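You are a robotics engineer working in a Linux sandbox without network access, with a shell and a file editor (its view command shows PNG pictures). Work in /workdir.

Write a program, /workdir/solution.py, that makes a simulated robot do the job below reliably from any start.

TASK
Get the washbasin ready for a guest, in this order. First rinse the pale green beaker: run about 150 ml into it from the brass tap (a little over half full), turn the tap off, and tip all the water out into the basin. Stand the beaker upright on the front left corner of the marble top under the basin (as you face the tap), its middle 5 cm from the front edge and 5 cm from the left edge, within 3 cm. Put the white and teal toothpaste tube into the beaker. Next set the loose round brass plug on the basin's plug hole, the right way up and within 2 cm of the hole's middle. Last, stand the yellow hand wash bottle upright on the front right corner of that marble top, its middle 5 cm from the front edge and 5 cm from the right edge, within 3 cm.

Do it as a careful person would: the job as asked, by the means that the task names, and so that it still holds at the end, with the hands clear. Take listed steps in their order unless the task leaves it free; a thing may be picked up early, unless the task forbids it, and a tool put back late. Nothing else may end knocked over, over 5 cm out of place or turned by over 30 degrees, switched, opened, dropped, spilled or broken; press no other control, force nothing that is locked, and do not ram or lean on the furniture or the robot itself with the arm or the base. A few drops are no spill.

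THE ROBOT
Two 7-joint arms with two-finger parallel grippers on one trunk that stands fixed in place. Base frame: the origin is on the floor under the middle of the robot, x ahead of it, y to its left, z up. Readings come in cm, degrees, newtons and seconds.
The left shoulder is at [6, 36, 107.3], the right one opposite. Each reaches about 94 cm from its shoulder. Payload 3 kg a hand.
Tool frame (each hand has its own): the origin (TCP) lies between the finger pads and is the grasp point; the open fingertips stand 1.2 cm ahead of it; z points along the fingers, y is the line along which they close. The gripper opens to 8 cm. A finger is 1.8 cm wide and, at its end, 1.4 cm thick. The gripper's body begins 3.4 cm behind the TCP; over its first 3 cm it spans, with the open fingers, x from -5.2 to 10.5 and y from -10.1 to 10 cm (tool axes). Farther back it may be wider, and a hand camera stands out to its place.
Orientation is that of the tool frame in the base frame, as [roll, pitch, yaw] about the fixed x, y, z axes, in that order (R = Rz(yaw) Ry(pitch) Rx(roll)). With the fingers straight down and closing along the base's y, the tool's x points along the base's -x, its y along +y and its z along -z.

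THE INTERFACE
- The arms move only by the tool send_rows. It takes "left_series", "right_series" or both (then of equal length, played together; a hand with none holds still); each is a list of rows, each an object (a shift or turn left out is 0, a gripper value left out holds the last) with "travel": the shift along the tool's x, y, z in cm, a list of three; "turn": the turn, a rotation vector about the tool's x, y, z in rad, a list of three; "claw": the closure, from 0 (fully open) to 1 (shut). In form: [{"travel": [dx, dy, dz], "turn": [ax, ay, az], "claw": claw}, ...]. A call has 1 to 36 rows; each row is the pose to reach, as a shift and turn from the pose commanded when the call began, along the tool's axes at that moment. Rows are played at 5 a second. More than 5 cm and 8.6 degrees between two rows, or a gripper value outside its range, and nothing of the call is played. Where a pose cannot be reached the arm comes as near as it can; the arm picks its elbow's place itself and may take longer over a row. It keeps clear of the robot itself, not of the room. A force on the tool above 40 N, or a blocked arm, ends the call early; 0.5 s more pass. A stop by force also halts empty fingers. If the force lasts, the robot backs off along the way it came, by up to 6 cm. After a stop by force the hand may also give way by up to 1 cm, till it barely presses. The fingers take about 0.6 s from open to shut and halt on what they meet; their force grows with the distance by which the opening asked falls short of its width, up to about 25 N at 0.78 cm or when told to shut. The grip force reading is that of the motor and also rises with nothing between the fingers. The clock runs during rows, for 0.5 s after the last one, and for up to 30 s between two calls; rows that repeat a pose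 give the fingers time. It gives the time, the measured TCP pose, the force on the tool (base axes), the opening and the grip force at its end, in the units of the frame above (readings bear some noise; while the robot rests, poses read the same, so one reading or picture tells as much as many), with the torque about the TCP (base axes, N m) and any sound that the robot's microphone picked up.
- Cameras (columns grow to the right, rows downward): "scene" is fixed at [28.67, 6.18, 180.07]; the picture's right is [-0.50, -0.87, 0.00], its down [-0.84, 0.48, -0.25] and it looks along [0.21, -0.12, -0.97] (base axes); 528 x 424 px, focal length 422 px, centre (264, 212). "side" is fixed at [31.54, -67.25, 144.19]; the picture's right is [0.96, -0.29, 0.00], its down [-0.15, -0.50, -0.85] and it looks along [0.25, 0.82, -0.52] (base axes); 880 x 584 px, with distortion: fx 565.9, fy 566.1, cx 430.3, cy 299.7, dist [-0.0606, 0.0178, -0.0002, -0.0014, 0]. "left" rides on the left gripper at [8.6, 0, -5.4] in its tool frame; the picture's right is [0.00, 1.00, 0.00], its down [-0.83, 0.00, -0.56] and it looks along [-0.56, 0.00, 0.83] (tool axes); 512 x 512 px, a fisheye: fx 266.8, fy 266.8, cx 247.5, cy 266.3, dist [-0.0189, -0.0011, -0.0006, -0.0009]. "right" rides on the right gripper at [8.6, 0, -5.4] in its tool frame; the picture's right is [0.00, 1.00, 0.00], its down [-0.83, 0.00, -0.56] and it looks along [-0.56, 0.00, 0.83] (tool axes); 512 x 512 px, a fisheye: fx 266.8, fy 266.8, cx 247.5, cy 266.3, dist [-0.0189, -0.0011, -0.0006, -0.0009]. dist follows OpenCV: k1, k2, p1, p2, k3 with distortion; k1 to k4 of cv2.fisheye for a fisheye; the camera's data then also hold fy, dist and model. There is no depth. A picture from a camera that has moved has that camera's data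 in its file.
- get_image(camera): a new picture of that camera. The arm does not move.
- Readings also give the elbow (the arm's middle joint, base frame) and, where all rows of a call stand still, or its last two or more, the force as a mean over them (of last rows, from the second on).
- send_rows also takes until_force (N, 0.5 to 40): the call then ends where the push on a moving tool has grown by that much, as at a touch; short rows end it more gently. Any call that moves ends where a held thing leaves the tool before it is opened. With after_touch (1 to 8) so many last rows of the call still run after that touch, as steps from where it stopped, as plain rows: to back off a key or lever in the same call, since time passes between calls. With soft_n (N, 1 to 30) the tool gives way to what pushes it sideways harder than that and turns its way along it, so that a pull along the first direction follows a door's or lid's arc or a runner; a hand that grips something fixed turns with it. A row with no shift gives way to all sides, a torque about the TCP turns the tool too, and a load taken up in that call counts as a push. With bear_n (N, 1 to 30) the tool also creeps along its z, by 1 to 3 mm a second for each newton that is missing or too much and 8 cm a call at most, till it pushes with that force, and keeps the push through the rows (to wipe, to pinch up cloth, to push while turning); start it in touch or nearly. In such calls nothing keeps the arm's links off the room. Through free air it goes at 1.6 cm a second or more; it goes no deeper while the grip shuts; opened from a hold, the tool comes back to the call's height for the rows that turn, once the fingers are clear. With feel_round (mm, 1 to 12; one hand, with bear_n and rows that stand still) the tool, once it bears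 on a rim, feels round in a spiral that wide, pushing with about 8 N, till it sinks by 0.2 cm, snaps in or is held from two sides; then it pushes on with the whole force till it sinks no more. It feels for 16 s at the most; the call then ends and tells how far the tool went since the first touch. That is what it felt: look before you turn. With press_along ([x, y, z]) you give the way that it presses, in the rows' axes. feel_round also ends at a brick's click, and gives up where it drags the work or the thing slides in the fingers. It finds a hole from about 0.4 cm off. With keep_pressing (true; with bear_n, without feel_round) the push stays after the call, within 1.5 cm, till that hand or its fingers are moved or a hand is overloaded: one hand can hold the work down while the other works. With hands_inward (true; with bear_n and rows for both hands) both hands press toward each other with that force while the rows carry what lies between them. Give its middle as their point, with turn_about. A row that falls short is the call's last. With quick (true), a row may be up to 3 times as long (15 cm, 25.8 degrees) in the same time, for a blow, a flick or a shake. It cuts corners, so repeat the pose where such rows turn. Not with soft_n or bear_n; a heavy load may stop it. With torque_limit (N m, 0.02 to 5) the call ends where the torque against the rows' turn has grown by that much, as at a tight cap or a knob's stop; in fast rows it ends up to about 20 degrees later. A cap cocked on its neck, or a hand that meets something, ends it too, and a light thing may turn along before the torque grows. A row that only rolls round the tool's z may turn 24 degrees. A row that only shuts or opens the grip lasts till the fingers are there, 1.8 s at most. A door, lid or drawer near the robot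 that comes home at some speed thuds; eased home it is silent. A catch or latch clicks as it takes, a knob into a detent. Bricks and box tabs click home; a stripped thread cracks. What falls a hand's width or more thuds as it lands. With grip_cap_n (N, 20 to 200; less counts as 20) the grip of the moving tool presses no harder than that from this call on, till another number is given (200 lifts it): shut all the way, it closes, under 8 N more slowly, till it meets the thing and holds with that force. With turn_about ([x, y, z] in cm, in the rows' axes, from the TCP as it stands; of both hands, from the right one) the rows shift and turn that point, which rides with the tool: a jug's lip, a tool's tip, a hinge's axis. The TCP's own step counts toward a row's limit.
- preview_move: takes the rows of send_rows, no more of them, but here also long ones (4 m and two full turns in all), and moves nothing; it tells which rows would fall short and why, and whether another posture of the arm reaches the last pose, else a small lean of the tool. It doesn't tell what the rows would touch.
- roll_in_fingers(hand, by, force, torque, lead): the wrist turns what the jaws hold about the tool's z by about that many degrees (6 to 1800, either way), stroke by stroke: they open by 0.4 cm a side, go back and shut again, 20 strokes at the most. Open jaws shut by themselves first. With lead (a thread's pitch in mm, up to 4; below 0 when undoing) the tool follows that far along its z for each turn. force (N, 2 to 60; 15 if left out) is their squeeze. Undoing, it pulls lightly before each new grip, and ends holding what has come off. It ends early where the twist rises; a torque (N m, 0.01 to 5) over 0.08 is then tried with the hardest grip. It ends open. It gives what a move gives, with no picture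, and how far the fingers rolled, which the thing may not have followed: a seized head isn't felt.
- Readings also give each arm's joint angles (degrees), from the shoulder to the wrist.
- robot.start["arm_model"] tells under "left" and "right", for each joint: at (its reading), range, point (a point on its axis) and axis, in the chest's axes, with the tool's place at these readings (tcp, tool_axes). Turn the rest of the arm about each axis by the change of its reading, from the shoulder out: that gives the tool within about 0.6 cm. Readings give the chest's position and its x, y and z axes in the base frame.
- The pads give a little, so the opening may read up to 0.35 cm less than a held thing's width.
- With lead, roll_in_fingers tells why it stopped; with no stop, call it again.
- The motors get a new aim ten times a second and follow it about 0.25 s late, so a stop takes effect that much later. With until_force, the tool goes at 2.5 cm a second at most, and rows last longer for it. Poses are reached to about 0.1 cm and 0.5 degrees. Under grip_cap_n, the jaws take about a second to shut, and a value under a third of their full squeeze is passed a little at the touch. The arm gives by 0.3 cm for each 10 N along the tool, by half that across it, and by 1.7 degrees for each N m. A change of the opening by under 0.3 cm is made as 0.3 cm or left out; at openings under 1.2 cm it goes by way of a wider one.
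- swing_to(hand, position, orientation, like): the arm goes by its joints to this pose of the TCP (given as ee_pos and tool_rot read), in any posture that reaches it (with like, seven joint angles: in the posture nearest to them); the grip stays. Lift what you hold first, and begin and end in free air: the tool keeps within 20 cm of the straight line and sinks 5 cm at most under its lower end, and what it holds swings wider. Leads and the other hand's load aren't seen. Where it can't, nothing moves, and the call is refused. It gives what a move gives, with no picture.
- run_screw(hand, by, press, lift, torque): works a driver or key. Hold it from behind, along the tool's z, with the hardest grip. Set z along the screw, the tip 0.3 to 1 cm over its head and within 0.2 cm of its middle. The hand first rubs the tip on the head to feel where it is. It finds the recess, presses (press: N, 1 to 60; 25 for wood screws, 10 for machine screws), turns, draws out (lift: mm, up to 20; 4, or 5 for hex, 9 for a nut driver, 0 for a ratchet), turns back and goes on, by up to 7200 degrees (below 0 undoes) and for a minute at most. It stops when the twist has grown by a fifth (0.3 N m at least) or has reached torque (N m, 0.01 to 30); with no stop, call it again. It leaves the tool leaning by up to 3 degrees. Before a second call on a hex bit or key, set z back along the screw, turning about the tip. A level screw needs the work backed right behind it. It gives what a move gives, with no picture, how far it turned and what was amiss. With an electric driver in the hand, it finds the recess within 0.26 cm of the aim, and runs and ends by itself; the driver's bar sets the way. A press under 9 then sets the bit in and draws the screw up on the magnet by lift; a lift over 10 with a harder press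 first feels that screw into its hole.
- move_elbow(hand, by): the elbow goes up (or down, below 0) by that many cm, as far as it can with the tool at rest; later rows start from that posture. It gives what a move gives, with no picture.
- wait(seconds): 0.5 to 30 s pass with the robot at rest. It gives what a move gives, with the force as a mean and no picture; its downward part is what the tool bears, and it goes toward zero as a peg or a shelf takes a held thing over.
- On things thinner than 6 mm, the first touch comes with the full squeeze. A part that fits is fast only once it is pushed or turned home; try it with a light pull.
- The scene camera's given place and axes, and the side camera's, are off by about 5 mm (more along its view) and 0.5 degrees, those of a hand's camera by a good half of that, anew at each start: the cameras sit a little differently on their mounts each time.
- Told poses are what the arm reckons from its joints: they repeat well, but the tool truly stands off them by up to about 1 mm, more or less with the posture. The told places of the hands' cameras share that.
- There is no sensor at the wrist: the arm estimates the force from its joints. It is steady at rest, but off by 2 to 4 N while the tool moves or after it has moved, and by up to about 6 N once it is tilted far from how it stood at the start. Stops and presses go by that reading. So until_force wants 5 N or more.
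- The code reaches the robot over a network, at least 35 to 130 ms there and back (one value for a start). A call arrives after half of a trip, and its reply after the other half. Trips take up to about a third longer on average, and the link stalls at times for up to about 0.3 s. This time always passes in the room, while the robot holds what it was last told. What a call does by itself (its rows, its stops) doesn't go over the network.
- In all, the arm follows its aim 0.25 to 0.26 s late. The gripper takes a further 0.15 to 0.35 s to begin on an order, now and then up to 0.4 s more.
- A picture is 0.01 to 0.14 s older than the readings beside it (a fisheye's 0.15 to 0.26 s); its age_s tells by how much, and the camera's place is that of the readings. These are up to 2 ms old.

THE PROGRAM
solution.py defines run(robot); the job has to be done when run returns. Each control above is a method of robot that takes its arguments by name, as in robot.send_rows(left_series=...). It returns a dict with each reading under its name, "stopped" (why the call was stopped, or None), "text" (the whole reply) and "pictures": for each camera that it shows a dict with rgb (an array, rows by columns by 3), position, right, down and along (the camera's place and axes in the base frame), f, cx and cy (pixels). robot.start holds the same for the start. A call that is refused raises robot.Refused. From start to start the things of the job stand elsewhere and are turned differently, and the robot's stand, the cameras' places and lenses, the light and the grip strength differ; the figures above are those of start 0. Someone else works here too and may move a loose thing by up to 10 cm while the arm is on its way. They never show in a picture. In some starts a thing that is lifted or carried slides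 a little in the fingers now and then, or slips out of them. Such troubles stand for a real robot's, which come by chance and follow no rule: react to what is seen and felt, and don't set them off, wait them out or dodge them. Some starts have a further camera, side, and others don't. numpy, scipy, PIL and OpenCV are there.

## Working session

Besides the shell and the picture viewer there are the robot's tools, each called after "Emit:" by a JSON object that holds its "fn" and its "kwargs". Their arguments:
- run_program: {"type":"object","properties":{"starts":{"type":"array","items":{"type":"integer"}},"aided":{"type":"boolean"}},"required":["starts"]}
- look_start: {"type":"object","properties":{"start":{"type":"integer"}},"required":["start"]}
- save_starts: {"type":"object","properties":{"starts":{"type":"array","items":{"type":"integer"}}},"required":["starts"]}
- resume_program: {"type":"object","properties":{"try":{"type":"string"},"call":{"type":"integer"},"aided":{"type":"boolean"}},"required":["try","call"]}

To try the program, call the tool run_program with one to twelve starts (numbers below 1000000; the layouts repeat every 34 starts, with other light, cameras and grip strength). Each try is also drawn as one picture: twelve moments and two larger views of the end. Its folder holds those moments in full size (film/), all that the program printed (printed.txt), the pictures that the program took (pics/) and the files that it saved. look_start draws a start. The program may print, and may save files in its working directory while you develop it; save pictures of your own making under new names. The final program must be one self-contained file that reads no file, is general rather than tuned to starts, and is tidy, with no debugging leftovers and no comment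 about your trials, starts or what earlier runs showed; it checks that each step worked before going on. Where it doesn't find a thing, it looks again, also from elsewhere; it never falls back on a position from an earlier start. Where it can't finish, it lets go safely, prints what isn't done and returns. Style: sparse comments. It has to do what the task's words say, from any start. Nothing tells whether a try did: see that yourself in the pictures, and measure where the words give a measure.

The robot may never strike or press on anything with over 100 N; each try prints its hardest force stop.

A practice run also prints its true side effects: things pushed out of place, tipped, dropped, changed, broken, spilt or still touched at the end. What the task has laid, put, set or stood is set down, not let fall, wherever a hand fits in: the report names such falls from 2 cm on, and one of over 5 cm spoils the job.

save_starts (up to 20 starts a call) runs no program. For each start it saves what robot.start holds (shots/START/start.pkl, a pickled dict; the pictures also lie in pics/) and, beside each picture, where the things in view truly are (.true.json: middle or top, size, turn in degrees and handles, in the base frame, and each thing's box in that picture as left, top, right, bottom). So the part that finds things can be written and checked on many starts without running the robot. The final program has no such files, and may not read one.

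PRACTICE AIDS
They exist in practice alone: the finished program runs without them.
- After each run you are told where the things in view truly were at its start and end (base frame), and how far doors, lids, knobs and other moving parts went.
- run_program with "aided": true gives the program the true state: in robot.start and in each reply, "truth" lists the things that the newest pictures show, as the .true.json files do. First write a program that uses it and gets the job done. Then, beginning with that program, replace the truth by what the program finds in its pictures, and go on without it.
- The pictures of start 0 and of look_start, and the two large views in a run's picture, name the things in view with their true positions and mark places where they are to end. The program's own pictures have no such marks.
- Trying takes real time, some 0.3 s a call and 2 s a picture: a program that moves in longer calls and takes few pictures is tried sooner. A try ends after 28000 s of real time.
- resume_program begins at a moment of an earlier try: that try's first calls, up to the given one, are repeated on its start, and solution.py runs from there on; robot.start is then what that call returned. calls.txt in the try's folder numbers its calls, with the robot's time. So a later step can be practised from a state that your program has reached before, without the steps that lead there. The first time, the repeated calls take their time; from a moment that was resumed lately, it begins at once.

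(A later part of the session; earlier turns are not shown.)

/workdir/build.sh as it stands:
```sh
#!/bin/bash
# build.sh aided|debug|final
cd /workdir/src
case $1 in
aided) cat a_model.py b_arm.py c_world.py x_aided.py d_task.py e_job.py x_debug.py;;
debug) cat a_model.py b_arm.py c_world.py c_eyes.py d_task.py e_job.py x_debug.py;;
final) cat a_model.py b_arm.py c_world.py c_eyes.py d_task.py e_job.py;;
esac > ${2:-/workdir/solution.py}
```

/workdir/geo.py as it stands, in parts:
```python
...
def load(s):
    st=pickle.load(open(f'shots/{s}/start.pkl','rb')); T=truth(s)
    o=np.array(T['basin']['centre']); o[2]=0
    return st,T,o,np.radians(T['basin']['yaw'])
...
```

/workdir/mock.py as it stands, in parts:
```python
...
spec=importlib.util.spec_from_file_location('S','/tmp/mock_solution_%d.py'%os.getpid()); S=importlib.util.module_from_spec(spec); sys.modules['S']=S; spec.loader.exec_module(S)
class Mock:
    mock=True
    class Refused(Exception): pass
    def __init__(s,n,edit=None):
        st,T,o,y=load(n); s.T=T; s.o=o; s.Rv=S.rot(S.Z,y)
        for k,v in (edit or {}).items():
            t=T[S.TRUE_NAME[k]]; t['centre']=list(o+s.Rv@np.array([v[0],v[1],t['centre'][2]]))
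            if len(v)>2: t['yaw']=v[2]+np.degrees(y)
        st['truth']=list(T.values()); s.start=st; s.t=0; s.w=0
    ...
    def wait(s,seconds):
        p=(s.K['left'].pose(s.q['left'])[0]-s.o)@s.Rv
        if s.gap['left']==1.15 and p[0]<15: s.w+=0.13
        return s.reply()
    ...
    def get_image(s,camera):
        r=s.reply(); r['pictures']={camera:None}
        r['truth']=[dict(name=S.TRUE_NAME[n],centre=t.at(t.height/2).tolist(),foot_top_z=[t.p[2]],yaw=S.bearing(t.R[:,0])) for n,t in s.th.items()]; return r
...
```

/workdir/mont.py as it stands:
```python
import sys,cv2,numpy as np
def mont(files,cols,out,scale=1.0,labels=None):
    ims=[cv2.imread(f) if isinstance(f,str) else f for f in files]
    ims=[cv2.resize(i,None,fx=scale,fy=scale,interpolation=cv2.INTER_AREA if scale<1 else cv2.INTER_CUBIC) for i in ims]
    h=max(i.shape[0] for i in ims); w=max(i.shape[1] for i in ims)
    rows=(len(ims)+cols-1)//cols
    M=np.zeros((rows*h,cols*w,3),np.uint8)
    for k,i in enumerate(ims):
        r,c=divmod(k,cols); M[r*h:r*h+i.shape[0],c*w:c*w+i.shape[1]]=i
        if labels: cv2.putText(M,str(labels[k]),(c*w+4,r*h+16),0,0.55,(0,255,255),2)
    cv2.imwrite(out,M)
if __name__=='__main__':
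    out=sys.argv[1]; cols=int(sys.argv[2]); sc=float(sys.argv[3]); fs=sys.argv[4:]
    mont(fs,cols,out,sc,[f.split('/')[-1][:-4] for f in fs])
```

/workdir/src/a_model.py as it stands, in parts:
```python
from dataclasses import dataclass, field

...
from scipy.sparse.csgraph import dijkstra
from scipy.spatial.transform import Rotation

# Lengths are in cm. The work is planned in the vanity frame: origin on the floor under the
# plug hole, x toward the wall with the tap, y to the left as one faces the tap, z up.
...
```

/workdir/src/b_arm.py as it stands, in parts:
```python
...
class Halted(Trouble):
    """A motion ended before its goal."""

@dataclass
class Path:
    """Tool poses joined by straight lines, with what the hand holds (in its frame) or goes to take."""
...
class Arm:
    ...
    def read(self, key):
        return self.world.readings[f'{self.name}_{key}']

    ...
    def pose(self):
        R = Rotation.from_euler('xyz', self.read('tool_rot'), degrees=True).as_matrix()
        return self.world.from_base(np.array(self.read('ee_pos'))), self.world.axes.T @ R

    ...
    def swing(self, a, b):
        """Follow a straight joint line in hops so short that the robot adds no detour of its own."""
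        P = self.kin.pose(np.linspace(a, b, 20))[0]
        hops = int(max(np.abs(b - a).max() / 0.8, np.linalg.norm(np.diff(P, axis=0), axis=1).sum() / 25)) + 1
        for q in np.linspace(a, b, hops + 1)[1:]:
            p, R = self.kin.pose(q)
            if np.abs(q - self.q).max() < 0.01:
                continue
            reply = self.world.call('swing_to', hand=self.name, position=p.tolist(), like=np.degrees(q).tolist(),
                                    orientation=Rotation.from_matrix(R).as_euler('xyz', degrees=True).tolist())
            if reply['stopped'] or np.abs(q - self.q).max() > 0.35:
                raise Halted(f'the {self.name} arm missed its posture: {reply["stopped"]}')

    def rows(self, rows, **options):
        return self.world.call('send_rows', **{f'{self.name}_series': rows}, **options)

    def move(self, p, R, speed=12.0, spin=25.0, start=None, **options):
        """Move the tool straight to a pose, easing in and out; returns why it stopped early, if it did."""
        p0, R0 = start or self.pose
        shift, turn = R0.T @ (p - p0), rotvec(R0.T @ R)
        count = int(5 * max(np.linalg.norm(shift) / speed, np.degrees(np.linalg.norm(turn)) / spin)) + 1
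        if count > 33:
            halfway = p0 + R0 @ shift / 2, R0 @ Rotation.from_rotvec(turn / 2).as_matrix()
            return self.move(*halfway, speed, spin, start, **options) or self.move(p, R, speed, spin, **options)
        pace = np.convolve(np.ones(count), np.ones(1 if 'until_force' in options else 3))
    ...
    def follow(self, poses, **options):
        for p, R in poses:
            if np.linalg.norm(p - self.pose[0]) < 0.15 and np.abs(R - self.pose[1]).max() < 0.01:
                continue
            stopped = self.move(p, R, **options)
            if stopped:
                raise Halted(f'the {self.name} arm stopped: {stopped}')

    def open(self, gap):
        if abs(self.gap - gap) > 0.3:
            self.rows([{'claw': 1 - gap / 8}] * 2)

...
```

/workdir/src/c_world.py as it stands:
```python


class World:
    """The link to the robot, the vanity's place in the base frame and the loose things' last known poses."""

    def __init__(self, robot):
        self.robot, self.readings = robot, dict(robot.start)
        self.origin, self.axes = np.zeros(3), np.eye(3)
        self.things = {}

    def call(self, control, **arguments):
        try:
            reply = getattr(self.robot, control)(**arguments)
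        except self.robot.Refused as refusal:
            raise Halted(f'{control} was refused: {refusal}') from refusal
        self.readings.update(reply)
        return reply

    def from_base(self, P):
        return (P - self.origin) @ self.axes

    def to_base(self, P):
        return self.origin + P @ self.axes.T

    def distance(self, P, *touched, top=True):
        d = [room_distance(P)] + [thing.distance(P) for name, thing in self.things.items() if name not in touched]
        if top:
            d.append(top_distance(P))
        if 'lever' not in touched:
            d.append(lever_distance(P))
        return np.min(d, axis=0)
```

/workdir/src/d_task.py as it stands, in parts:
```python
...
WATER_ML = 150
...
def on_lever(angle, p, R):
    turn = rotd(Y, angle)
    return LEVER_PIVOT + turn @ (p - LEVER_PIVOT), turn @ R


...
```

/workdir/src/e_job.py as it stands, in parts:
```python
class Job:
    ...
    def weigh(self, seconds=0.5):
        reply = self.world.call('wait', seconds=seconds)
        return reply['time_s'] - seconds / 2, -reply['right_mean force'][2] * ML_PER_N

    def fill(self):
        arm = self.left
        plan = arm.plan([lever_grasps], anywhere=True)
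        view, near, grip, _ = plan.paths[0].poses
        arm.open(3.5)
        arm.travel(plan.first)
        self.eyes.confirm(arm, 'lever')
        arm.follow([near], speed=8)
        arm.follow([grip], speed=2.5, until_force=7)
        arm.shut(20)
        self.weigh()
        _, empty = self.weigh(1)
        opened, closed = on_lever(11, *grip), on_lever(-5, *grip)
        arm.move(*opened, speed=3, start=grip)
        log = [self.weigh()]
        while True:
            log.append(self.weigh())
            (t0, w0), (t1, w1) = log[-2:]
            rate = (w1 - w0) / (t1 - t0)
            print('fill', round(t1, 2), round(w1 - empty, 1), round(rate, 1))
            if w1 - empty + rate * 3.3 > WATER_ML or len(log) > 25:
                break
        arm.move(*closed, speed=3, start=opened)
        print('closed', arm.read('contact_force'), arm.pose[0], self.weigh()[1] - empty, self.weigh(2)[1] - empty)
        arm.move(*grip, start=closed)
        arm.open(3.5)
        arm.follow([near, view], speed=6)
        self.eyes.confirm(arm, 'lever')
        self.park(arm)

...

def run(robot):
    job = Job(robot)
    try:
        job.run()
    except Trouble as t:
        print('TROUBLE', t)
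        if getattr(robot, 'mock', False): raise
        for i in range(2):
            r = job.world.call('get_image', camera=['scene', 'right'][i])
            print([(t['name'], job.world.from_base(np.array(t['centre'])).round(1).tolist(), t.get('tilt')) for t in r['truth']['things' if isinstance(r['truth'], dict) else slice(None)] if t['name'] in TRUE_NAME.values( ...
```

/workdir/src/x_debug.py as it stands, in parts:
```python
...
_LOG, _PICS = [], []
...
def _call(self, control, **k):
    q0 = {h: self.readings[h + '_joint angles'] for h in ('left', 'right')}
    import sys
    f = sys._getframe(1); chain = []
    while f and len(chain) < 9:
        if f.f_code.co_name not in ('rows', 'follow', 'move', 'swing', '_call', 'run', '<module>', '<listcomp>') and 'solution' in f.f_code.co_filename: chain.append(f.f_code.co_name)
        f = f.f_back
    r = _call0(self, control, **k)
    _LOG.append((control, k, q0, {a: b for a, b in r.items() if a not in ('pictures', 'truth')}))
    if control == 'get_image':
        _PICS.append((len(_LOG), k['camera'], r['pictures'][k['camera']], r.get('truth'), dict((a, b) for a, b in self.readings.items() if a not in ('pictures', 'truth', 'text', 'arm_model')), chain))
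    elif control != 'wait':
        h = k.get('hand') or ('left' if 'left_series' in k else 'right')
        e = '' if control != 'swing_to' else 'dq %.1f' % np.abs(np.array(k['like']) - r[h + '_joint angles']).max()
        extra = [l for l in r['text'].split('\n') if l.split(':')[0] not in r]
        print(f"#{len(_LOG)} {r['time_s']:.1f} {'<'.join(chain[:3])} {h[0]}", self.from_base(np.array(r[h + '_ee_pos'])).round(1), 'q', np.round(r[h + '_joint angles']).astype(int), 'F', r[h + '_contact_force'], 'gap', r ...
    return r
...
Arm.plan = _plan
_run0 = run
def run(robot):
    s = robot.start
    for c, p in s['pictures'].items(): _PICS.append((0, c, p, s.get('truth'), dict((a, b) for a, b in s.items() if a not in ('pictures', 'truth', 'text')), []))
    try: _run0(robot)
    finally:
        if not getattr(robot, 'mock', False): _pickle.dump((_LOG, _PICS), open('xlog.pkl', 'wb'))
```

```bash
cd /workdir; python3 - <<'E'
s=open('src/b_arm.py').read()
old=s[s.index("        for q in np.linspace(a, b, hops + 1)[1:]:"):s.index("    def rows(self")]
new='''        for q in np.linspace(a, b, hops + 1)[1:]:
            self.hop(q)

    def hop(self, q, splits=2):
        if np.abs(q - self.q).max() < 0.01:
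            return
        p, R = self.kin.pose(q)
        try:
            stopped = self.world.call('swing_to', hand=self.name, position=p.tolist(), like=np.degrees(q).tolist(),
                                      orientation=Rotation.from_matrix(R).as_euler('xyz', degrees=True).tolist())['stopped']
        except Refusal:
            if splits:
                self.hop((q + self.q) / 2, splits - 1)
                return self.hop(q, splits - 1)
            print('ROWS INSTEAD', np.degrees(self.q).round(), np.degrees(q).round())
            stopped = self.move(self.world.from_base(p), self.world.axes.T @ R)
        if stopped or np.abs(q - self.q).max() > 0.35:
            raise Halted(f'the {self.name} arm missed its posture: {stopped}')

'''
s=s.replace(old,new)
s=s.replace('''@dataclass
class Path:''','''class Refusal(Halted):
    """The robot refused a call."""


@dataclass
class Path:''')
open('src/b_arm.py','w').write(s)
s=open('src/c_world.py').read()
s=s.replace("raise Halted(f'{control} was","raise Refusal(f'{control} was")
open('src/c_world.py','w').write(s)
s=open('src/e_job.py').read()
old=s[s.index("        self.weigh()\n        _, empty"):s.index("        arm.open(3.5)\n        arm.follow([near, view]")]
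new='''        opened, closed = on_lever(11, *grip), on_lever(-4.5, *grip)
        arm.move(*opened, speed=3, start=grip)
        began = self.world.readings['time_s']
        log = [self.weigh() for _ in range(3)]
        while True:
            rate = theilslopes(*np.array(log).T[::-1])[0]
            left = began + WATER_ML / rate - 1.2 - self.world.readings['time_s']
            if left < 1.7:
                break
            log.append(self.weigh())
        time.sleep(max(left, 0))
        arm.move(*closed, speed=3, start=opened)
        print('FILLED', rate, rate * (self.world.readings['time_s'] - began - 0.3), np.array(log)[:, 1], [self.weigh()[1] for _ in range(3)])
        arm.move(*on_lever(-1.5, *grip), start=closed)
'''
s=s.replace(old,new)
s=s[:s.index("def run(robot):")]+'''def run(robot):
    Job(robot).run()
'''
open('src/e_job.py','w').write(s)
s=open('src/a_model.py').read()
s=s.replace("from dataclasses import","import time\nfrom dataclasses import").replace("import Rotation\n","import Rotation\nfrom scipy.stats import theilslopes\n")
open('src/a_model.py','w').write(s)
s=open('src/x_debug.py').read()
s=s[:s.index("_run0 = run")]+'''_run0 = run
def run(robot):
    import io, contextlib
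    s = robot.start
    if 'mock' in type(robot).__dict__: return _run0(robot)
    for c, p in s['pictures'].items(): _PICS.append((0, c, p, s.get('truth'), dict((a, b) for a, b in s.items() if a not in ('pictures', 'truth', 'text')), []))
    buf = io.StringIO()
    with contextlib.redirect_stdout(buf):
        try: _run0(robot)
        except Exception as e:
            print('EXC', repr(e)[:150]); print(_tb.format_exc().replace('\\n', '\\n    '))
            r = robot.get_image(camera='scene'); _PICS.append((len(_LOG), 'scene', r['pictures']['scene'], r.get('truth'), {}, ['end']))
    open('log.txt', 'w').write(buf.getvalue())
    print(' | '.join(l[:110] for l in buf.getvalue().split('\\n') if l[:1].isalpha() and not l.startswith(('pour', 'Traceback')))[-420:])
    _pickle.dump((_LOG, _PICS), open('xlog.pkl', 'wb'))
'''
s=s.replace("r['stopped'] or ''","(r['stopped'] or '')[:90]")
open('src/x_debug.py','w').write(s)
s=open('mock.py').read()
s=s.replace("p[0]<15: s.w+=0.13","p[0]<15: s.w+=0.13").replace("class Mock:","S.time=type('T',(),dict(sleep=staticmethod(lambda t:None)))\nclass Mock:")
open('mock.py','w').write(s)
E
python3 mock.py 1 -v | grep FILL; ./build.sh aided
```

```text
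FILLED 13.251783893985728 128.54230377166155 [ 13.25  26.5   39.76  53.01  66.26  79.51  92.76 106.01 119.27] [119.26605504587155, 119.26605504587155, 119.26605504587155]
```

Emit:
{"fn": "run_program", "kwargs": {"starts": [1,2,3,4,12,18,23,24,30,33], "aided": true}}

```text
start 1: the program ran to its end; ended at 303 s after 184 calls; force stops 0; side effects: none; picture: runs/009_start1/film.png
truly, at the start (base frame, cm): rinsing beaker middle [49.5, 23.2, 81.0], turned 0.0 degrees; basin middle [60.4, 4.4, 83.9], turned 0.0 degrees; vanity top middle [59.6, 3.9, 76.0], turned 0.0 degrees; toothpaste tube middle [44.0, -15.0, 84.8], turned 0.0 degrees; basin plug middle [54.0, -16.0, 78.1], turned 0.0 degrees; plug hole top [60.4, 4.4, 78.7], turned 0.0 degrees; hand wash bottle middle [73.6, -14.1, 85.0], turned -84.0 degrees; bottle cap middle [73.6, -14.1, 93.0], turned -84.0 degrees; temperature knob middle [77.0, 12.3, 112.2], turned to 0.0 degrees (shut -45.0, open 45.0); tap lever middle [76.0, 12.3, 107.1], turned to 0.0 degrees (shut 0.0, open 48.0)
truly, at the end (base frame, cm): rinsing beaker middle [44.3, 22.2, 81.0], turned -15.0 degrees; basin middle [60.4, 4.4, 83.9], turned 0.0 degrees; vanity top middle [59.6, 3.9, 76.0], turned 0.0 degrees; toothpaste tube middle [44.3, 22.3, 85.3], turned 0.0 degrees; basin plug middle [60.4, 4.4, 80.2], turned -90.0 degrees; plug hole top [60.4, 4.4, 78.7], turned 0.0 degrees; hand wash bottle middle [44.2, -14.4, 85.0], turned -84.0 degrees
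truly, parts that move: temperature knob turns from -45 (shut) to 45 (open) degrees: 0 at the start, -0.4 to 0.3 on the way, 0.3 at the end; tap lever turns from 0 (shut) to 48 (open) degrees: 0 at the start, 0 to 9.8 on the way, -0 at the end; vanity drawer slides from 0 (shut) to 300 (open) mm: 0 at the start, 0 to 0 on the way, 0 at the end
FILLED 12.135333236250661 152.9051987767584 [519.88 533.13 546.38 558.61 570.85 585.12 601.43 609.58 621.81 63

start 2: the program ran to its end; ended at 278 s after 158 calls; force stops 0; side effects: none; picture: runs/009_start2/film.png
truly, at the start (base frame, cm): rinsing beaker middle [30.5, 14.4, 81.0], turned -133.0 degrees; basin middle [53.7, 10.5, 83.9], turned 45.0 degrees; vanity top middle [53.5, 9.5, 76.0], turned 45.0 degrees; toothpaste tube middle [55.9, -14.8, 84.8], turned 45.0 degrees; basin plug middle [63.6, -8.5, 78.1], turned 45.0 degrees; plug hole top [53.7, 10.5, 78.7], turned 45.0 degrees; hand wash bottle middle [76.2, 6.7, 85.0], turned -39.0 degrees; temperature knob middle [59.9, 27.8, 112.2], turned to 0.0 degrees (shut -45.0, open 45.0); tap lever middle [59.2, 27.1, 107.1], turned to 0.0 degrees (shut 0.0, open 48.0)
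truly, at the end (base frame, cm): rinsing beaker middle [29.3, 11.8, 81.0], turned -118.0 degrees; basin middle [53.7, 10.5, 83.9], turned 45.0 degrees; vanity top middle [53.5, 9.5, 76.0], turned 45.0 degrees; toothpaste tube middle [29.4, 11.8, 85.3], turned 45.0 degrees; basin plug middle [53.7, 10.5, 80.2], turned 50.0 degrees; plug hole top [53.7, 10.5, 78.7], turned 45.0 degrees; hand wash bottle middle [55.5, -14.2, 85.0], turned -39.0 degrees
truly, parts that move: temperature knob turns from -45 (shut) to 45 (open) degrees: 0 at the start, 0 to 1 on the way, 1 at the end; tap lever turns from 0 (shut) to 48 (open) degrees: 0 at the start, 0 to 9.4 on the way, 0 at the end; vanity drawer slides from 0 (shut) to 300 (open) mm: 0 at the start, 0 to 0 on the way, 0 at the end
FILLED 12.646433295481634 153.02184287532782 [ 96.84 111.11 125.38 138.63 154.94 168.2  182.47 195.72 211.01]

start 3: the program ran to its end; ended at 268 s after 157 calls; force stops 0; side effects: none; picture: runs/009_start3/film.png
truly, at the start (base frame, cm): rinsing beaker middle [47.4, 12.2, 81.0], turned 114.0 degrees; basin middle [60.4, -5.6, 83.9], turned 0.0 degrees; vanity top middle [59.6, -6.1, 76.0], turned 0.0 degrees; toothpaste tube middle [44.0, -25.0, 84.8], turned 0.0 degrees; basin plug middle [54.0, -26.0, 78.1], turned 0.0 degrees; plug hole top [60.4, -5.6, 78.7], turned 0.0 degrees; hand wash bottle middle [73.7, -26.5, 85.0], turned 2.0 degrees; temperature knob middle [77.0, 2.3, 112.2], turned to 0.0 degrees (shut -45.0, open 45.0); tap lever middle [76.0, 2.3, 107.1], turned to 0.0 degrees (shut 0.0, open 48.0); bottle cap middle [73.7, -26.5, 93.0], turned 2.0 degrees
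truly, at the end (base frame, cm): rinsing beaker middle [44.3, 12.1, 81.0], turned 153.0 degrees; basin middle [60.4, -5.6, 83.9], turned 0.0 degrees; vanity top middle [59.6, -6.1, 76.0], turned 0.0 degrees; toothpaste tube middle [44.3, 12.1, 85.3], turned 0.0 degrees; basin plug middle [60.4, -5.6, 80.2], turned -15.0 degrees; plug hole top [60.4, -5.6, 78.7], turned 0.0 degrees; hand wash bottle middle [44.1, -24.4, 85.0], turned 77.0 degrees
truly, parts that move: temperature knob turns from -45 (shut) to 45 (open) degrees: 0 at the start, -0.4 to 0.8 on the way, 0.8 at the end; tap lever turns from 0 (shut) to 48 (open) degrees: 0 at the start, 0 to 9.7 on the way, -0 at the end; vanity drawer slides from 0 (shut) to 300 (open) mm: 0 at the start, 0 to 0 on the way, 0 at the end
FILLED 13.591573224600765 163.09887869520912 [255.86 268.09 283.38 298.67 311.93 326.2  342.51 355.76] [364.93

start 4: the program ran to its end; ended at 211 s after 108 calls; force stops 0; side effects: none; picture: runs/009_start4/film.png
truly, at the start (base frame, cm): rinsing beaker middle [54.5, 23.2, 81.0], turned 0.0 degrees; basin middle [65.4, 4.4, 83.9], turned 0.0 degrees; vanity top middle [64.6, 3.9, 76.0], turned 0.0 degrees; toothpaste tube middle [49.0, -15.0, 84.8], turned 0.0 degrees; basin plug middle [64.7, -15.1, 78.1], turned -177.0 degrees; plug hole top [65.4, 4.4, 78.7], turned 0.0 degrees; hand wash bottle middle [74.4, -15.7, 85.0], turned -93.0 degrees; temperature knob middle [82.0, 12.3, 112.2], turned to 0.0 degrees (shut -45.0, open 45.0); bottle cap middle [74.4, -15.7, 93.0], turned -93.0 degrees; tap lever middle [81.0, 12.3, 107.1], turned to 0.0 degrees (shut 0.0, open 48.0)
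truly, at the end (base frame, cm): rinsing beaker middle [49.3, 22.3, 81.0], turned 30.0 degrees; basin middle [65.4, 4.4, 83.9], turned 0.0 degrees; vanity top middle [64.6, 3.9, 76.0], turned 0.0 degrees; toothpaste tube middle [49.3, 22.3, 85.3], turned 0.0 degrees; basin plug middle [64.7, -15.1, 78.1], turned -177.0 degrees; plug hole top [65.4, 4.4, 78.7], turned 0.0 degrees; hand wash bottle middle [74.4, -15.7, 85.0], turned -93.0 degrees; large flush button middle [11.4, 98.6, 103.2], slid to -0.0 (shut 0.0, open 0.6)
truly, parts that move: temperature knob turns from -45 (shut) to 45 (open) degrees: 0 at the start, -0.8 to 0.1 on the way, 0.1 at the end; tap lever turns from 0 (shut) to 48 (open) degrees: 0 at the start, 0 to 10.3 on the way, -0 at the end; vanity drawer slides from 0 (shut) to 300 (open) mm: 0 at the start, 0 to 0 on the way, 0 at the end; large flush button slides from 0 (shut) to 6 (open) mm: -0 at the start, -0 to -0 on the way, -0 at the end
FILLED 13.900472616068935 154.29524603836506 [277.27 292.56 305.81 321.1  336.39 351.68 372.07] [393.476044852 | EXC Halted('the right arm missed its posture: None')

start 12: the program ran to its end; ended at 270 s after 162 calls; force stops 0; side effects: none; picture: runs/009_start12/film.png
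truly, at the start (base frame, cm): rinsing beaker middle [56.1, 18.2, 81.0], turned 179.0 degrees; basin middle [65.4, -0.6, 83.9], turned 0.0 degrees; vanity top middle [64.6, -1.1, 76.0], turned 0.0 degrees; toothpaste tube middle [49.0, -20.0, 84.8], turned 0.0 degrees; basin plug middle [60.2, -22.5, 78.1], turned -1.0 degrees; plug hole top [65.4, -0.6, 78.7], turned 0.0 degrees; hand wash bottle middle [82.6, -21.8, 85.0], turned 86.0 degrees; temperature knob middle [82.0, 7.3, 112.2], turned to 0.0 degrees (shut -45.0, open 45.0); tap lever middle [81.0, 7.3, 107.1], turned to 0.0 degrees (shut 0.0, open 48.0); bottle cap middle [82.6, -21.8, 93.0], turned 86.0 degrees
truly, at the end (base frame, cm): rinsing beaker middle [49.2, 17.3, 81.0], turned -151.0 degrees; basin middle [65.4, -0.6, 83.9], turned 0.0 degrees; vanity top middle [64.6, -1.1, 76.0], turned 0.0 degrees; toothpaste tube middle [49.2, 17.4, 85.3], turned 0.0 degrees; basin plug middle [65.4, -0.6, 80.2], turned 14.0 degrees; plug hole top [65.4, -0.6, 78.7], turned 0.0 degrees; hand wash bottle middle [49.2, -19.5, 85.0], turned 71.0 degrees
truly, parts that move: temperature knob turns from -45 (shut) to 45 (open) degrees: 0 at the start, -0.3 to 0.5 on the way, 0.5 at the end; tap lever turns from 0 (shut) to 48 (open) degrees: 0 at the start, 0 to 10.3 on the way, -0 at the end; vanity drawer slides from 0 (shut) to 300 (open) mm: 0 at the start, 0 to 0 on the way, 0 at the end
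FILLED 14.497678106240796 162.3739947898969 [-54.03 -39.76 -24.46  -5.1   11.21  24.46  41.79] [97.85932721712

start 18: the program ran to its end; ended at 255 s after 148 calls; force stops 1, the hardest at 40 N; side effects: none; picture: runs/009_start18/film.png
truly, at the start (base frame, cm): rinsing beaker middle [59.5, 23.2, 81.0], turned 0.0 degrees; basin middle [70.4, 4.4, 83.9], turned 0.0 degrees; vanity top middle [69.6, 3.9, 76.0], turned 0.0 degrees; toothpaste tube middle [54.0, -15.0, 84.8], turned 0.0 degrees; basin plug middle [51.6, -8.3, 78.1], turned 180.0 degrees; plug hole top [70.4, 4.4, 78.7], turned 0.0 degrees; hand wash bottle middle [79.2, -17.0, 85.0], turned -176.0 degrees; temperature knob middle [87.0, 12.3, 112.2], turned to 0.0 degrees (shut -45.0, open 45.0); tap lever middle [86.0, 12.3, 107.1], turned to 0.0 degrees (shut 0.0, open 48.0); bottle cap middle [79.2, -17.0, 93.0], turned -176.0 degrees
truly, at the end (base frame, cm): rinsing beaker middle [54.1, 22.3, 81.0], turned 30.0 degrees; basin middle [70.4, 4.4, 83.9], turned 0.0 degrees; vanity top middle [69.6, 3.9, 76.0], turned 0.0 degrees; toothpaste tube middle [54.0, 22.4, 85.3], turned 0.0 degrees; basin plug middle [70.4, 4.3, 80.2], turned -150.0 degrees; plug hole top [70.4, 4.4, 78.7], turned 0.0 degrees; hand wash bottle middle [54.2, -14.4, 85.0], turned -176.0 degrees
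truly, parts that move: temperature knob turns from -45 (shut) to 45 (open) degrees: 0 at the start, -0.4 to 0.7 on the way, 0.7 at the end; tap lever turns from 0 (shut) to 48 (open) degrees: 0 at the start, 0 to 10.1 on the way, -0 at the end; vanity drawer slides from 0 (shut) to 300 (open) mm: 0 at the start, 0 to 0 on the way, 0 at the end
FILLED 14.046648220960193 153.10846560846613 [188.58 201.83 216.11 231.4  246.69 261.98 278.29 294.6 ] [363.91

start 23: the program ran to its end; ended at 211 s after 120 calls; force stops 0; side effects: basin plug tipped; basin plug on the floor; basin plug was dropped, not set down; picture: runs/009_start23/film.png
truly, at the start (base frame, cm): rinsing beaker middle [46.1, 12.4, 81.0], turned 104.0 degrees; basin middle [60.4, -5.6, 83.9], turned 0.0 degrees; vanity top middle [59.6, -6.1, 76.0], turned 0.0 degrees; toothpaste tube middle [44.0, -25.0, 84.8], turned 0.0 degrees; basin plug middle [55.0, -27.3, 78.1], turned 92.0 degrees; plug hole top [60.4, -5.6, 78.7], turned 0.0 degrees; hand wash bottle middle [77.3, -24.1, 85.0], turned -98.0 degrees; temperature knob middle [77.0, 2.3, 112.2], turned to 0.0 degrees (shut -45.0, open 45.0); tap lever middle [76.0, 2.3, 107.1], turned to 0.0 degrees (shut 0.0, open 48.0); bottle cap middle [77.3, -24.1, 93.0], turned -98.0 degrees
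truly, at the end (base frame, cm): rinsing beaker middle [44.3, 12.2, 81.0], turned 104.0 degrees; basin middle [60.4, -5.6, 83.9], turned 0.0 degrees; vanity top middle [59.6, -6.1, 76.0], turned 0.0 degrees; toothpaste tube middle [44.4, 12.2, 85.3], turned 0.0 degrees; basin plug middle [65.1, -43.7, 22.2], turned -165.0 degrees; plug hole top [60.4, -5.6, 78.7], turned 0.0 degrees; hand wash bottle middle [77.3, -24.1, 85.0], turned -98.0 degrees; bottle cap middle [77.3, -24.1, 93.0], turned -98.0 degrees; tap lever middle [76.0, 2.4, 107.1], turned to 0.0 degrees (shut 0.0, open 48.0); hand towel middle [72.5, -61.0, 69.5], its own corners [[73.2, -73.4, 56.5], [74.5, -49.0, 57.1], [71.7, -49.6, 58.4], [71.2, -73.3, 59.1]], 7% lying open; temperature knob middle [77.0, 2.3, 112.2], turned to 0.7 degrees (shut -45.0, open 45.0)
truly, parts that move: temperature knob turns from -45 (shut) to 45 (open) degrees: 0 at the start, -0.4 to 0.7 on the way, 0.7 at the end; tap lever turns from 0 (shut) to 48 (open) degrees: 0 at the start, 0 to 9.7 on the way, 0 at the end; vanity drawer slides from 0 (shut) to 300 (open) mm: 0 at the start, 0 to 0 on the way, 0 at the end
FILLED 13.017806153167498 154.91189322269327 [227.32 240.57 252.8  268.09 281.35 294.6  310.91 326.2 ] [391.43 | EXC Halted('the right arm stopped: stopped in row 6 (right hand): the held thing left the tool; the commanded

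start 24: the program ran to its end; ended at 80 s after 47 calls; force stops 0; side effects: beaker broken; beaker was dropped, not set down; picture: runs/009_start24/film.png
truly, at the start (base frame, cm): rinsing beaker middle [53.5, 24.1, 81.0], turned 175.0 degrees; basin middle [60.4, 4.4, 83.9], turned 0.0 degrees; vanity top middle [59.6, 3.9, 76.0], turned 0.0 degrees; toothpaste tube middle [43.3, -15.1, 84.8], turned -158.0 degrees; basin plug middle [54.0, -16.0, 78.1], turned 0.0 degrees; plug hole top [60.4, 4.4, 78.7], turned 0.0 degrees; hand wash bottle middle [70.9, -16.1, 85.0], turned 85.0 degrees; temperature knob middle [77.0, 12.3, 112.2], turned to 0.0 degrees (shut -45.0, open 45.0); tap lever middle [76.0, 12.3, 107.1], turned to 0.0 degrees (shut 0.0, open 48.0); bottle cap middle [70.9, -16.1, 93.0], turned 85.0 degrees
truly, at the end (base frame, cm): rinsing beaker middle [880.1, 795.6, -5999.8], turned -177.0 degrees; basin middle [60.4, 4.4, 83.9], turned 0.0 degrees; vanity top middle [59.6, 3.9, 76.0], turned 0.0 degrees; toothpaste tube middle [43.3, -15.1, 84.8], turned -158.0 degrees; basin plug middle [54.0, -16.0, 78.1], turned 0.0 degrees; plug hole top [60.4, 4.4, 78.7], turned 0.0 degrees; hand wash bottle middle [70.9, -16.1, 85.0], turned 85.0 degrees; tap lever middle [76.0, 12.3, 107.1], turned to 0.0 degrees (shut 0.0, open 48.0); temperature knob middle [77.0, 12.3, 112.2], turned to 0.0 degrees (shut -45.0, open 45.0); bottle cap middle [70.9, -16.1, 93.0], turned 85.0 degrees
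truly, parts that move: temperature knob turns from -45 (shut) to 45 (open) degrees: 0 at the start, 0 to 0 on the way, 0 at the end; tap lever turns from 0 (shut) to 48 (open) degrees: 0 at the start, 0 to 0 on the way, 0 at the end; vanity drawer slides from 0 (shut) to 300 (open) mm: 0 at the start, 0 to 0 on the way, 0 at the end
EXC Halted('the right arm stopped: stopped in row 8 (right hand): the held thing left the tool; the commanded

start 30: the program ran to its end; ended at 234 s after 131 calls; force stops 0; side effects: none; picture: runs/009_start30/film.png
truly, at the start (base frame, cm): rinsing beaker middle [39.8, 30.2, 81.0], turned 45.0 degrees; basin middle [60.8, 24.6, 83.9], turned 45.0 degrees; vanity top middle [60.6, 23.6, 76.0], turned 45.0 degrees; toothpaste tube middle [62.9, -0.7, 84.8], turned 45.0 degrees; basin plug middle [70.7, 5.6, 78.1], turned 45.0 degrees; plug hole top [60.8, 24.6, 78.7], turned 45.0 degrees; hand wash bottle middle [83.2, 20.8, 85.0], turned -39.0 degrees; temperature knob middle [66.9, 41.9, 112.2], turned to 0.0 degrees (shut -45.0, open 45.0); tap lever middle [66.3, 41.2, 107.1], turned to 0.0 degrees (shut 0.0, open 48.0)
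truly, at the end (base frame, cm): rinsing beaker middle [37.2, 25.9, 81.0], turned 83.0 degrees; basin middle [60.8, 24.6, 83.9], turned 45.0 degrees; vanity top middle [60.6, 23.6, 76.0], turned 45.0 degrees; toothpaste tube middle [37.3, 25.9, 85.3], turned 45.0 degrees; basin plug middle [60.8, 24.6, 80.2], turned 45.0 degrees; plug hole top [60.8, 24.6, 78.7], turned 45.0 degrees; hand wash bottle middle [83.2, 20.8, 85.0], turned -39.0 degrees; temperature knob middle [66.9, 41.9, 112.2], turned to 1.5 degrees (shut -45.0, open 45.0); tap lever middle [66.2, 41.3, 107.1], turned to -0.0 degrees (shut 0.0, open 48.0)
truly, parts that move: temperature knob turns from -45 (shut) to 45 (open) degrees: 0 at the start, 0 to 1.5 on the way, 1.5 at the end; tap lever turns from 0 (shut) to 48 (open) degrees: 0 at the start, 0 to 9.7 on the way, -0 at the end; vanity drawer slides from 0 (shut) to 300 (open) mm: 0 at the start, 0 to 0 on the way, 0 at the end
FILLED 12.76232545345695 155.7003705321748 [357.8  371.05 385.32 397.55 410.81 425.08 439.35 451.58 464.83] [4 | EXC Halted('the left arm missed its posture: None')

start 33: the program ran to its end; ended at 31 s after 19 calls; force stops 0; side effects: none; picture: runs/009_start33/film.png
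truly, at the start (base frame, cm): rinsing beaker middle [33.4, 25.3, 81.0], turned 54.0 degrees; basin middle [53.7, 17.5, 83.9], turned 45.0 degrees; vanity top middle [53.5, 16.6, 76.0], turned 45.0 degrees; toothpaste tube middle [55.9, -7.8, 84.8], turned 45.0 degrees; basin plug middle [65.7, 0.5, 78.1], turned -128.0 degrees; plug hole top [53.7, 17.5, 78.7], turned 45.0 degrees; hand wash bottle middle [76.2, 13.8, 85.0], turned -39.0 degrees; temperature knob middle [59.9, 34.8, 112.2], turned to 0.0 degrees (shut -45.0, open 45.0); tap lever middle [59.2, 34.2, 107.1], turned to 0.0 degrees (shut 0.0, open 48.0)
truly, at the end (base frame, cm): rinsing beaker middle [33.4, 25.3, 81.0], turned 54.0 degrees; basin middle [53.7, 17.5, 83.9], turned 45.0 degrees; vanity top middle [53.5, 16.6, 76.0], turned 45.0 degrees; toothpaste tube middle [55.9, -7.8, 84.8], turned 45.0 degrees; basin plug middle [65.7, 0.5, 78.1], turned -128.0 degrees; plug hole top [53.7, 17.5, 78.7], turned 45.0 degrees; hand wash bottle middle [76.2, 13.8, 85.0], turned -39.0 degrees; tap lever middle [59.2, 34.2, 107.1], turned to 0.0 degrees (shut 0.0, open 48.0); temperature knob middle [59.9, 34.8, 112.2], turned to 0.0 degrees (shut -45.0, open 45.0)
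truly, parts that move: temperature knob turns from -45 (shut) to 45 (open) degrees: 0 at the start, 0 to 0 on the way, 0 at the end; tap lever turns from 0 (shut) to 48 (open) degrees: 0 at the start, 0 to 0 on the way, 0 at the end
ROWS INSTEAD [  -0.  -37.   43.  165. -142.  -17. -149.] [ -11.  -37.   48.  168. -148.  -26. -164.] | EXC Halted('the left arm stopped: fell short')
```

```bash
cd /workdir; echo 23; grep -v "^    " runs/009_start23/log.txt | tail -13 | cut -c1-200; echo 24; grep -v "^    " runs/009_start24/log.txt | tail -22 | cut -c1-200; echo 18; grep -B4 -A5 "40 N\|force" runs/009_start18/log.txt | grep -v "changed by" | cut -c1-220 | grep -B4 -A4 "stopped"; for s in 4 30; do echo $s; grep -v "^    " runs/009_start$s/log.txt | tail -6 | cut -c1-200; done; grep -h -A1 "^   true" runs/009_start*/log.txt | grep -B1 believed | paste - - - | awk '{print}' | cut -c1-130 | head -40
```

```text
23
#108 198.3 hop<travel<pick r [ -2.4 -14.2 100.4] q [ 86  -5 -70 137  27  28 -50] F [-0.3, 0.7, 1.2] gap 4.51 0.1 dq 3.0   
#109 199.7 hop<travel<pick r [ -0.2 -24.8  98.3] q [ 93 -20 -88 143  27  12 -72] F [0.9, 0.6, 0.8] gap 4.51 0.1 dq 4.0   
#110 200.9 hop<travel<pick r [ -8.1 -26.6  88.1] q [  98  -28 -101  152   28   10  -96] F [0.0, -0.2, 0.5] gap 4.51 0.1 dq 3.5   
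   true plug [ -5.4 -21.7  78.1] 0 None
#112 202.9 pick r [ -6.5 -23.7  83.1] q [ 117  -36 -116  148   26    0  -95] F [0.6, -0.6, 1.3] gap 4.51 0.0    
#113 205.3 pick r [ -5.4 -21.7  79.8] q [ 127  -41 -124  145   25   -4  -95] F [-0.3, 1.1, 0.3] gap 4.51 0.0    
#114 206.9 shut<pick r [ -5.4 -21.7  79.8] q [ 127  -41 -124  145   25   -4  -95] F [-0.8, 1.4, 0.2] gap 1.58 32.6    
   true plug [ -5.5 -21.7  78.1] 1 None
  plan right cost 4.40 t 0.6 [(31, 22, 1.5), (31, 22, 0.0)]
#116 208.7 set_down r [ -5.4 -21.7  81. ] q [ 126  -39 -122  145   25   -3  -94] F [-0.2, -0.2, -1.1] gap 1.58 33.0    
#117 210.4 set_down r [ -5.4 -21.7  87.9] q [ 114  -28 -109  148   30    6  -91] F [0.9, -0.3, 0.7] gap 0.0 25.7  stopped in row 6 (right hand): the held thing left the tool; the commanded pose is now
EXC Halted('the right arm stopped: stopped in row 6 (right hand): the held thing left the tool; the commanded pose is now the measured one')
Traceback (most recent call last):
24
#27 44.3 set_down<rinse l [-20.8  17.2  88.4] q [ -94    8  123  155  135   -1 -148] F [0.2, 0.2, 1.4] gap 8.01 0.0    
#28 45.9 set_down<rinse l [-24.   20.1  92.7] q [-113   23  139  160  141  -12 -159] F [-0.8, 1.0, 1.1] gap 8.01 0.0    
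   true beaker [-17.3  14.2  81. ] 0 None
#30 48.1 hop<travel<park l [-10.7  29.5  89.5] q [ -96    7   99  152  103   15 -115] F [-0.5, 1.4, 1.7] gap 8.01 0.1 dq 3.3   
#31 50.1 hop<travel<park l [-7.9 42.1 96.2] q [-80 -11  61 145  64  44 -71] F [0.5, 1.0, 0.6] gap 8.01 0.0 dq 4.9   
#32 51.9 hop<travel<park l [-16.9  52.3 111.1] q [-68 -28  30 138  31  69 -34] F [-0.2, -0.5, -0.3] gap 8.01 0.0 dq 4.0   
#33 53.7 hop<travel<park l [-39.5  57.4 126.4] q [-61 -45   1 130   1  95  -1] F [-0.4, -1.3, 0.5] gap 8.01 0.1 dq 1.3   
  plan right cost 6.78 t 11.9 [(-174, 72, 0.0), (-174, 72, 1.3), (171, 72, 0.2), (-174, 72, 0.2), (-174, 72, 0.0)]
#34 60.8 hop<travel<pick r [-24.1 -37.6 133.6] q [ 13 -49   6 128 -25  90  -9] F [1.0, 0.1, -0.3] gap 8.01 0.2 dq 0.5   
#35 62.6 hop<travel<pick r [-13.4 -25.  125.4] q [ 26 -24  14 127 -50  85 -18] F [1.0, 0.8, 0.7] gap 8.01 0.1 dq 0.9   
#36 64.3 hop<travel<pick r [-12.7  -4.7 111.2] q [ 38   1  22 125 -76  80 -26] F [0.5, 1.5, 0.9] gap 8.01 0.1 dq 2.4   
#37 65.9 hop<travel<pick r [-27.8  13.2  91.2] q [  54   27   26  124 -101   75  -35] F [1.5, 3.0, 0.8] gap 8.01 0.1 dq 0.3   
   true beaker [-17.3  14.2  81. ] 0 None
#39 68.1 pick<rinse r [-22.7  13.7  85. ] q [  53   37   21  117 -109   73  -32] F [0.2, 1.0, 1.2] gap 8.01 0.1    
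#40 71.0 pick<rinse r [-17.8  14.2  84.2] q [  51   40   19  113 -112   70  -33] F [1.1, 2.9, 1.6] gap 8.01 0.0    
#41 72.6 shut<pick<rinse r [-17.8  14.2  84.2] q [  51   40   19  113 -112   70  -33] F [1.3, 2.8, 1.6] gap 7.07 25.8    
   true beaker [-17.3  14.2  81. ] 0 None
  plan right cost 5.20 t 4.7 [(-174, 72, 1.3), (171, 72, 0.2), (-174, 72, 0.2), (-174, 72, 0.0)]
#43 77.3 rinse r [-17.8  14.2  85.4] q [  51   38   19  113 -112   69  -34] F [1.9, 2.7, 0.1] gap 7.07 26.0    
#44 79.3 rinse r [-17.9  14.2  94.8] q [  49   26   21  117 -106   65  -42] F [1.6, 2.1, 0.4] gap 3.74 0.1  stopped in row 8 (right hand): the held thing left the tool; the commanded pose is now the  
EXC Halted('the right arm stopped: stopped in row 8 (right hand): the held thing left the tool; the commanded pose is now the measured one')
Traceback (most recent call last):
18
#26 57.7 hop<travel<fill l [  7.3  14.  108.8] q [  46   22  -37  105  116   31 -116] F [1.7, -4.0, -0.8] gap 3.55 0.1 dq 1.9   
   true lever [ 15.6   7.9 107.1] None 0.0
#28 59.9 fill<rinse l [ 13.4   9.5 105.8] q [  42   37  -34   89  118   30 -110] F [0.6, -4.4, -1.4] gap 3.55 0.1    
#29 61.8 fill<rinse l [ 15.6   8.  104.7] q [  41   43  -33   82  117   30 -107] F [1.2, -2.7, -0.6] gap 3.55 0.1    
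#30 63.2 shut<fill<rinse l [ 15.5   7.9 104.7] q [  41   43  -33   82  117   30 -106] F [0.3, -2.8, -1.5] gap 1.13 16.5  stopped in row 1 (left hand): the force on the tool passed its limit at 40 N (the readings  
#31 64.8 fill<rinse l [ 14.4   7.9 104.8] q [ 42  41 -34  84  99  32 -85] F [7.1, -4.2, -0.2] gap 1.15 17.2    
#40 76.0 fill<rinse l [ 15.6   7.9 104.7] q [  40   42  -31   82  124   30 -116] F [-15.4, -1.4, -1.7] gap 1.17 17.5    
FILLED 14.046648220960193 153.10846560846613 [188.58 201.83 216.11 231.4  246.69 261.98 278.29 294.6 ] [363.914373088685, 363.914373088685, 362.89500509683995]
#44 80.3 fill<rinse l [ 15.6   7.9 104.7] q [  40   42  -31   82  119   30 -110] F [-2.6, -2.4, -1.3] gap 1.13 17.4    
4
#101 201.1 hop<travel<park r [-26.8   7.2 125.6] q [ 56  -6   1 102  -7  70  42] F [2.3, 0.0, -0.9] gap 4.51 0.2 dq 3.3   
#102 202.9 hop<travel<park r [-39.1  -9.5 138.3] q [ 58 -40   0 116  -3  82  20] F [1.8, -0.3, -0.3] gap 4.51 0.1 dq 1.3   
#103 204.3 hop<hop<travel r [-45.5 -18.2 139.9] q [ 60 -58   0 123  -2  88  10] F [2.9, 0.4, 0.1] gap 4.51 0.1 dq 0.4   
#104 210.3 hop<hop<travel r [-51.2 -26.3 138.7] q [-124  -73    2  107  -11  176 -195] F [1.8, 0.6, 0.9] gap 4.51 0.0 dq 195.2   
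EXC Halted('the right arm missed its posture: None')
Traceback (most recent call last):
30
  plan left cost 2.01 t 1.0 [(20, 30, 0.0), (20, 30, 0.0), (20, 30, 0.0)]
#127 230.1 hop<travel<pick l [  0.7  47.2 139.6] q [-81 -51  23 115   1  92  12] F [-1.3, 1.0, -0.8] gap 3.55 0.0 dq 0.3   
#128 232.3 hop<travel<pick l [  3.1  24.7 143.4] q [-77 -48  47 100  -8  89  32] F [-1.3, 1.9, -2.2] gap 3.55 0.2 dq 10.7   
#129 234.3 hop<travel<pick l [  2.2   0.9 134.6] q [-88 -36  88  84 -25  90  54] F [-1.7, 2.1, -2.7] gap 3.55 0.1 dq 30.3   
EXC Halted('the left arm missed its posture: None')
Traceback (most recent call last):
```

```bash
cd /workdir; ls runs/009_start24/film runs/009_start24/pics | tr '\n' ' '; ls runs/009_start23/pics | tr '\n' ' '; python3 - <<'E'
import pickle,glob,cv2
from mont import mont
L,P=pickle.load(open('runs/009_start24/xlog.pkl','rb'))
print(L[-1][3]['text'][:1500])
L2,P2=pickle.load(open('runs/009_start23/xlog.pkl','rb'))
print([l for l in L2[-1][3]['text'].split('\n') if 'sound' in l.lower() or 'heard' in l.lower()], L2[-1][3].keys())
ims=[p[2]['rgb'][...,::-1].copy() for p in P[-3:]+P2[-3:]]
mont(ims,3,'v/a.png',0.9)
E
```

```text
runs/009_start24/film: 00_0s.png 01_6s.png 02_18s.png 03_23s.png 04_29s.png 05_40s.png 06_46s.png 07_61s.png 08_66s.png 09_71s.png 10_79s.png 11_80s.png  runs/009_start24/pics: 000_left.json 000_left.png 000_right.json 000_right.png 000_scene.json 000_scene.png 000_side.json 000_side.png 017_left.json 017_left.png 022_left.json 022_left.png 032_left.json 032_left.png 039_left.json 039_left.png 051_right.json 051_right.png 056_right.json 056_right.png 060_scene.json 060_scene.png 000_left.json 000_left.png 000_right.json 000_right.png 000_scene.json 000_scene.png 000_side.json 000_side.png 018_right.json 018_right.png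 023_right.json 023_right.png 036_left.json 036_left.png 062_left.json 062_left.png 102_right.json 102_right.png 108_right.json 108_right.png 115_right.json 115_right.png 119_right.json 119_right.png 127_right.json 127_right.png 132_right.json 132_right.png 139_right.json 139_right.png 144_right.json 144_right.png 147_scene.json 147_scene.png time_s: 79.3
left_ee_pos: [20.9, 61.82, 126.36]
left_tool_rot: [-179.9, -0.2, -120.0]
left_contact_force: [-0.5, -0.3, 0.5]
left_wrist_torque: [-0.09, -0.01, -0.09]
left_finger_gap: 8.01
left_gripper_force: 0.0
left_joint angles: [-61.2, -44.8, 0.7, 129.8, 0.6, 95.2, -0.7]
left_elbow: [-1.82, 21.51, 135.5]
right_ee_pos: [42.54, 18.62, 94.8]
right_tool_rot: [-180.0, -72.0, 5.8]
right_contact_force: [1.6, 2.1, 0.4]
right_wrist_torque: [-0.29, 0.34, -0.11]
right_finger_gap: 3.74
right_gripper_force: 0.1
right_joint angles: [48.7, 26.2, 20.7, 117.1, -105.8, 65.4, -41.5]
right_elbow: [17.6, -18.39, 132.19]
right joints allow a turn about the tool's z of: [160.0, -160.0]
chest position: [-0.01, 0.01, 107.3]
chest axes: [[1.0, 0.0, 0.0], [0.0, 1.0, 0.0], [0.0, 0.0, 1.0]]
stopped in row 8 (right hand): the held thing left the tool; the commanded pose is now the measured one
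[] dict_keys(['stopped', 'text', 'time_s', 'left_ee_pos', 'left_tool_rot', 'left_contact_force', 'left_wrist_torque', 'left_finger_gap', 'left_gripper_force', 'left_joint angles', 'left_elbow', 'right_ee_pos', 'right_tool_rot', 'right_contact_force', 'right_wrist_torque', 'right_finger_gap', 'right_gripper_force', 'right_joint angles', 'right_elbow', "right joints allow a turn about the tool's z of", 'chest position', 'chest axes', 'stopped in row 6 (right hand)'])
```

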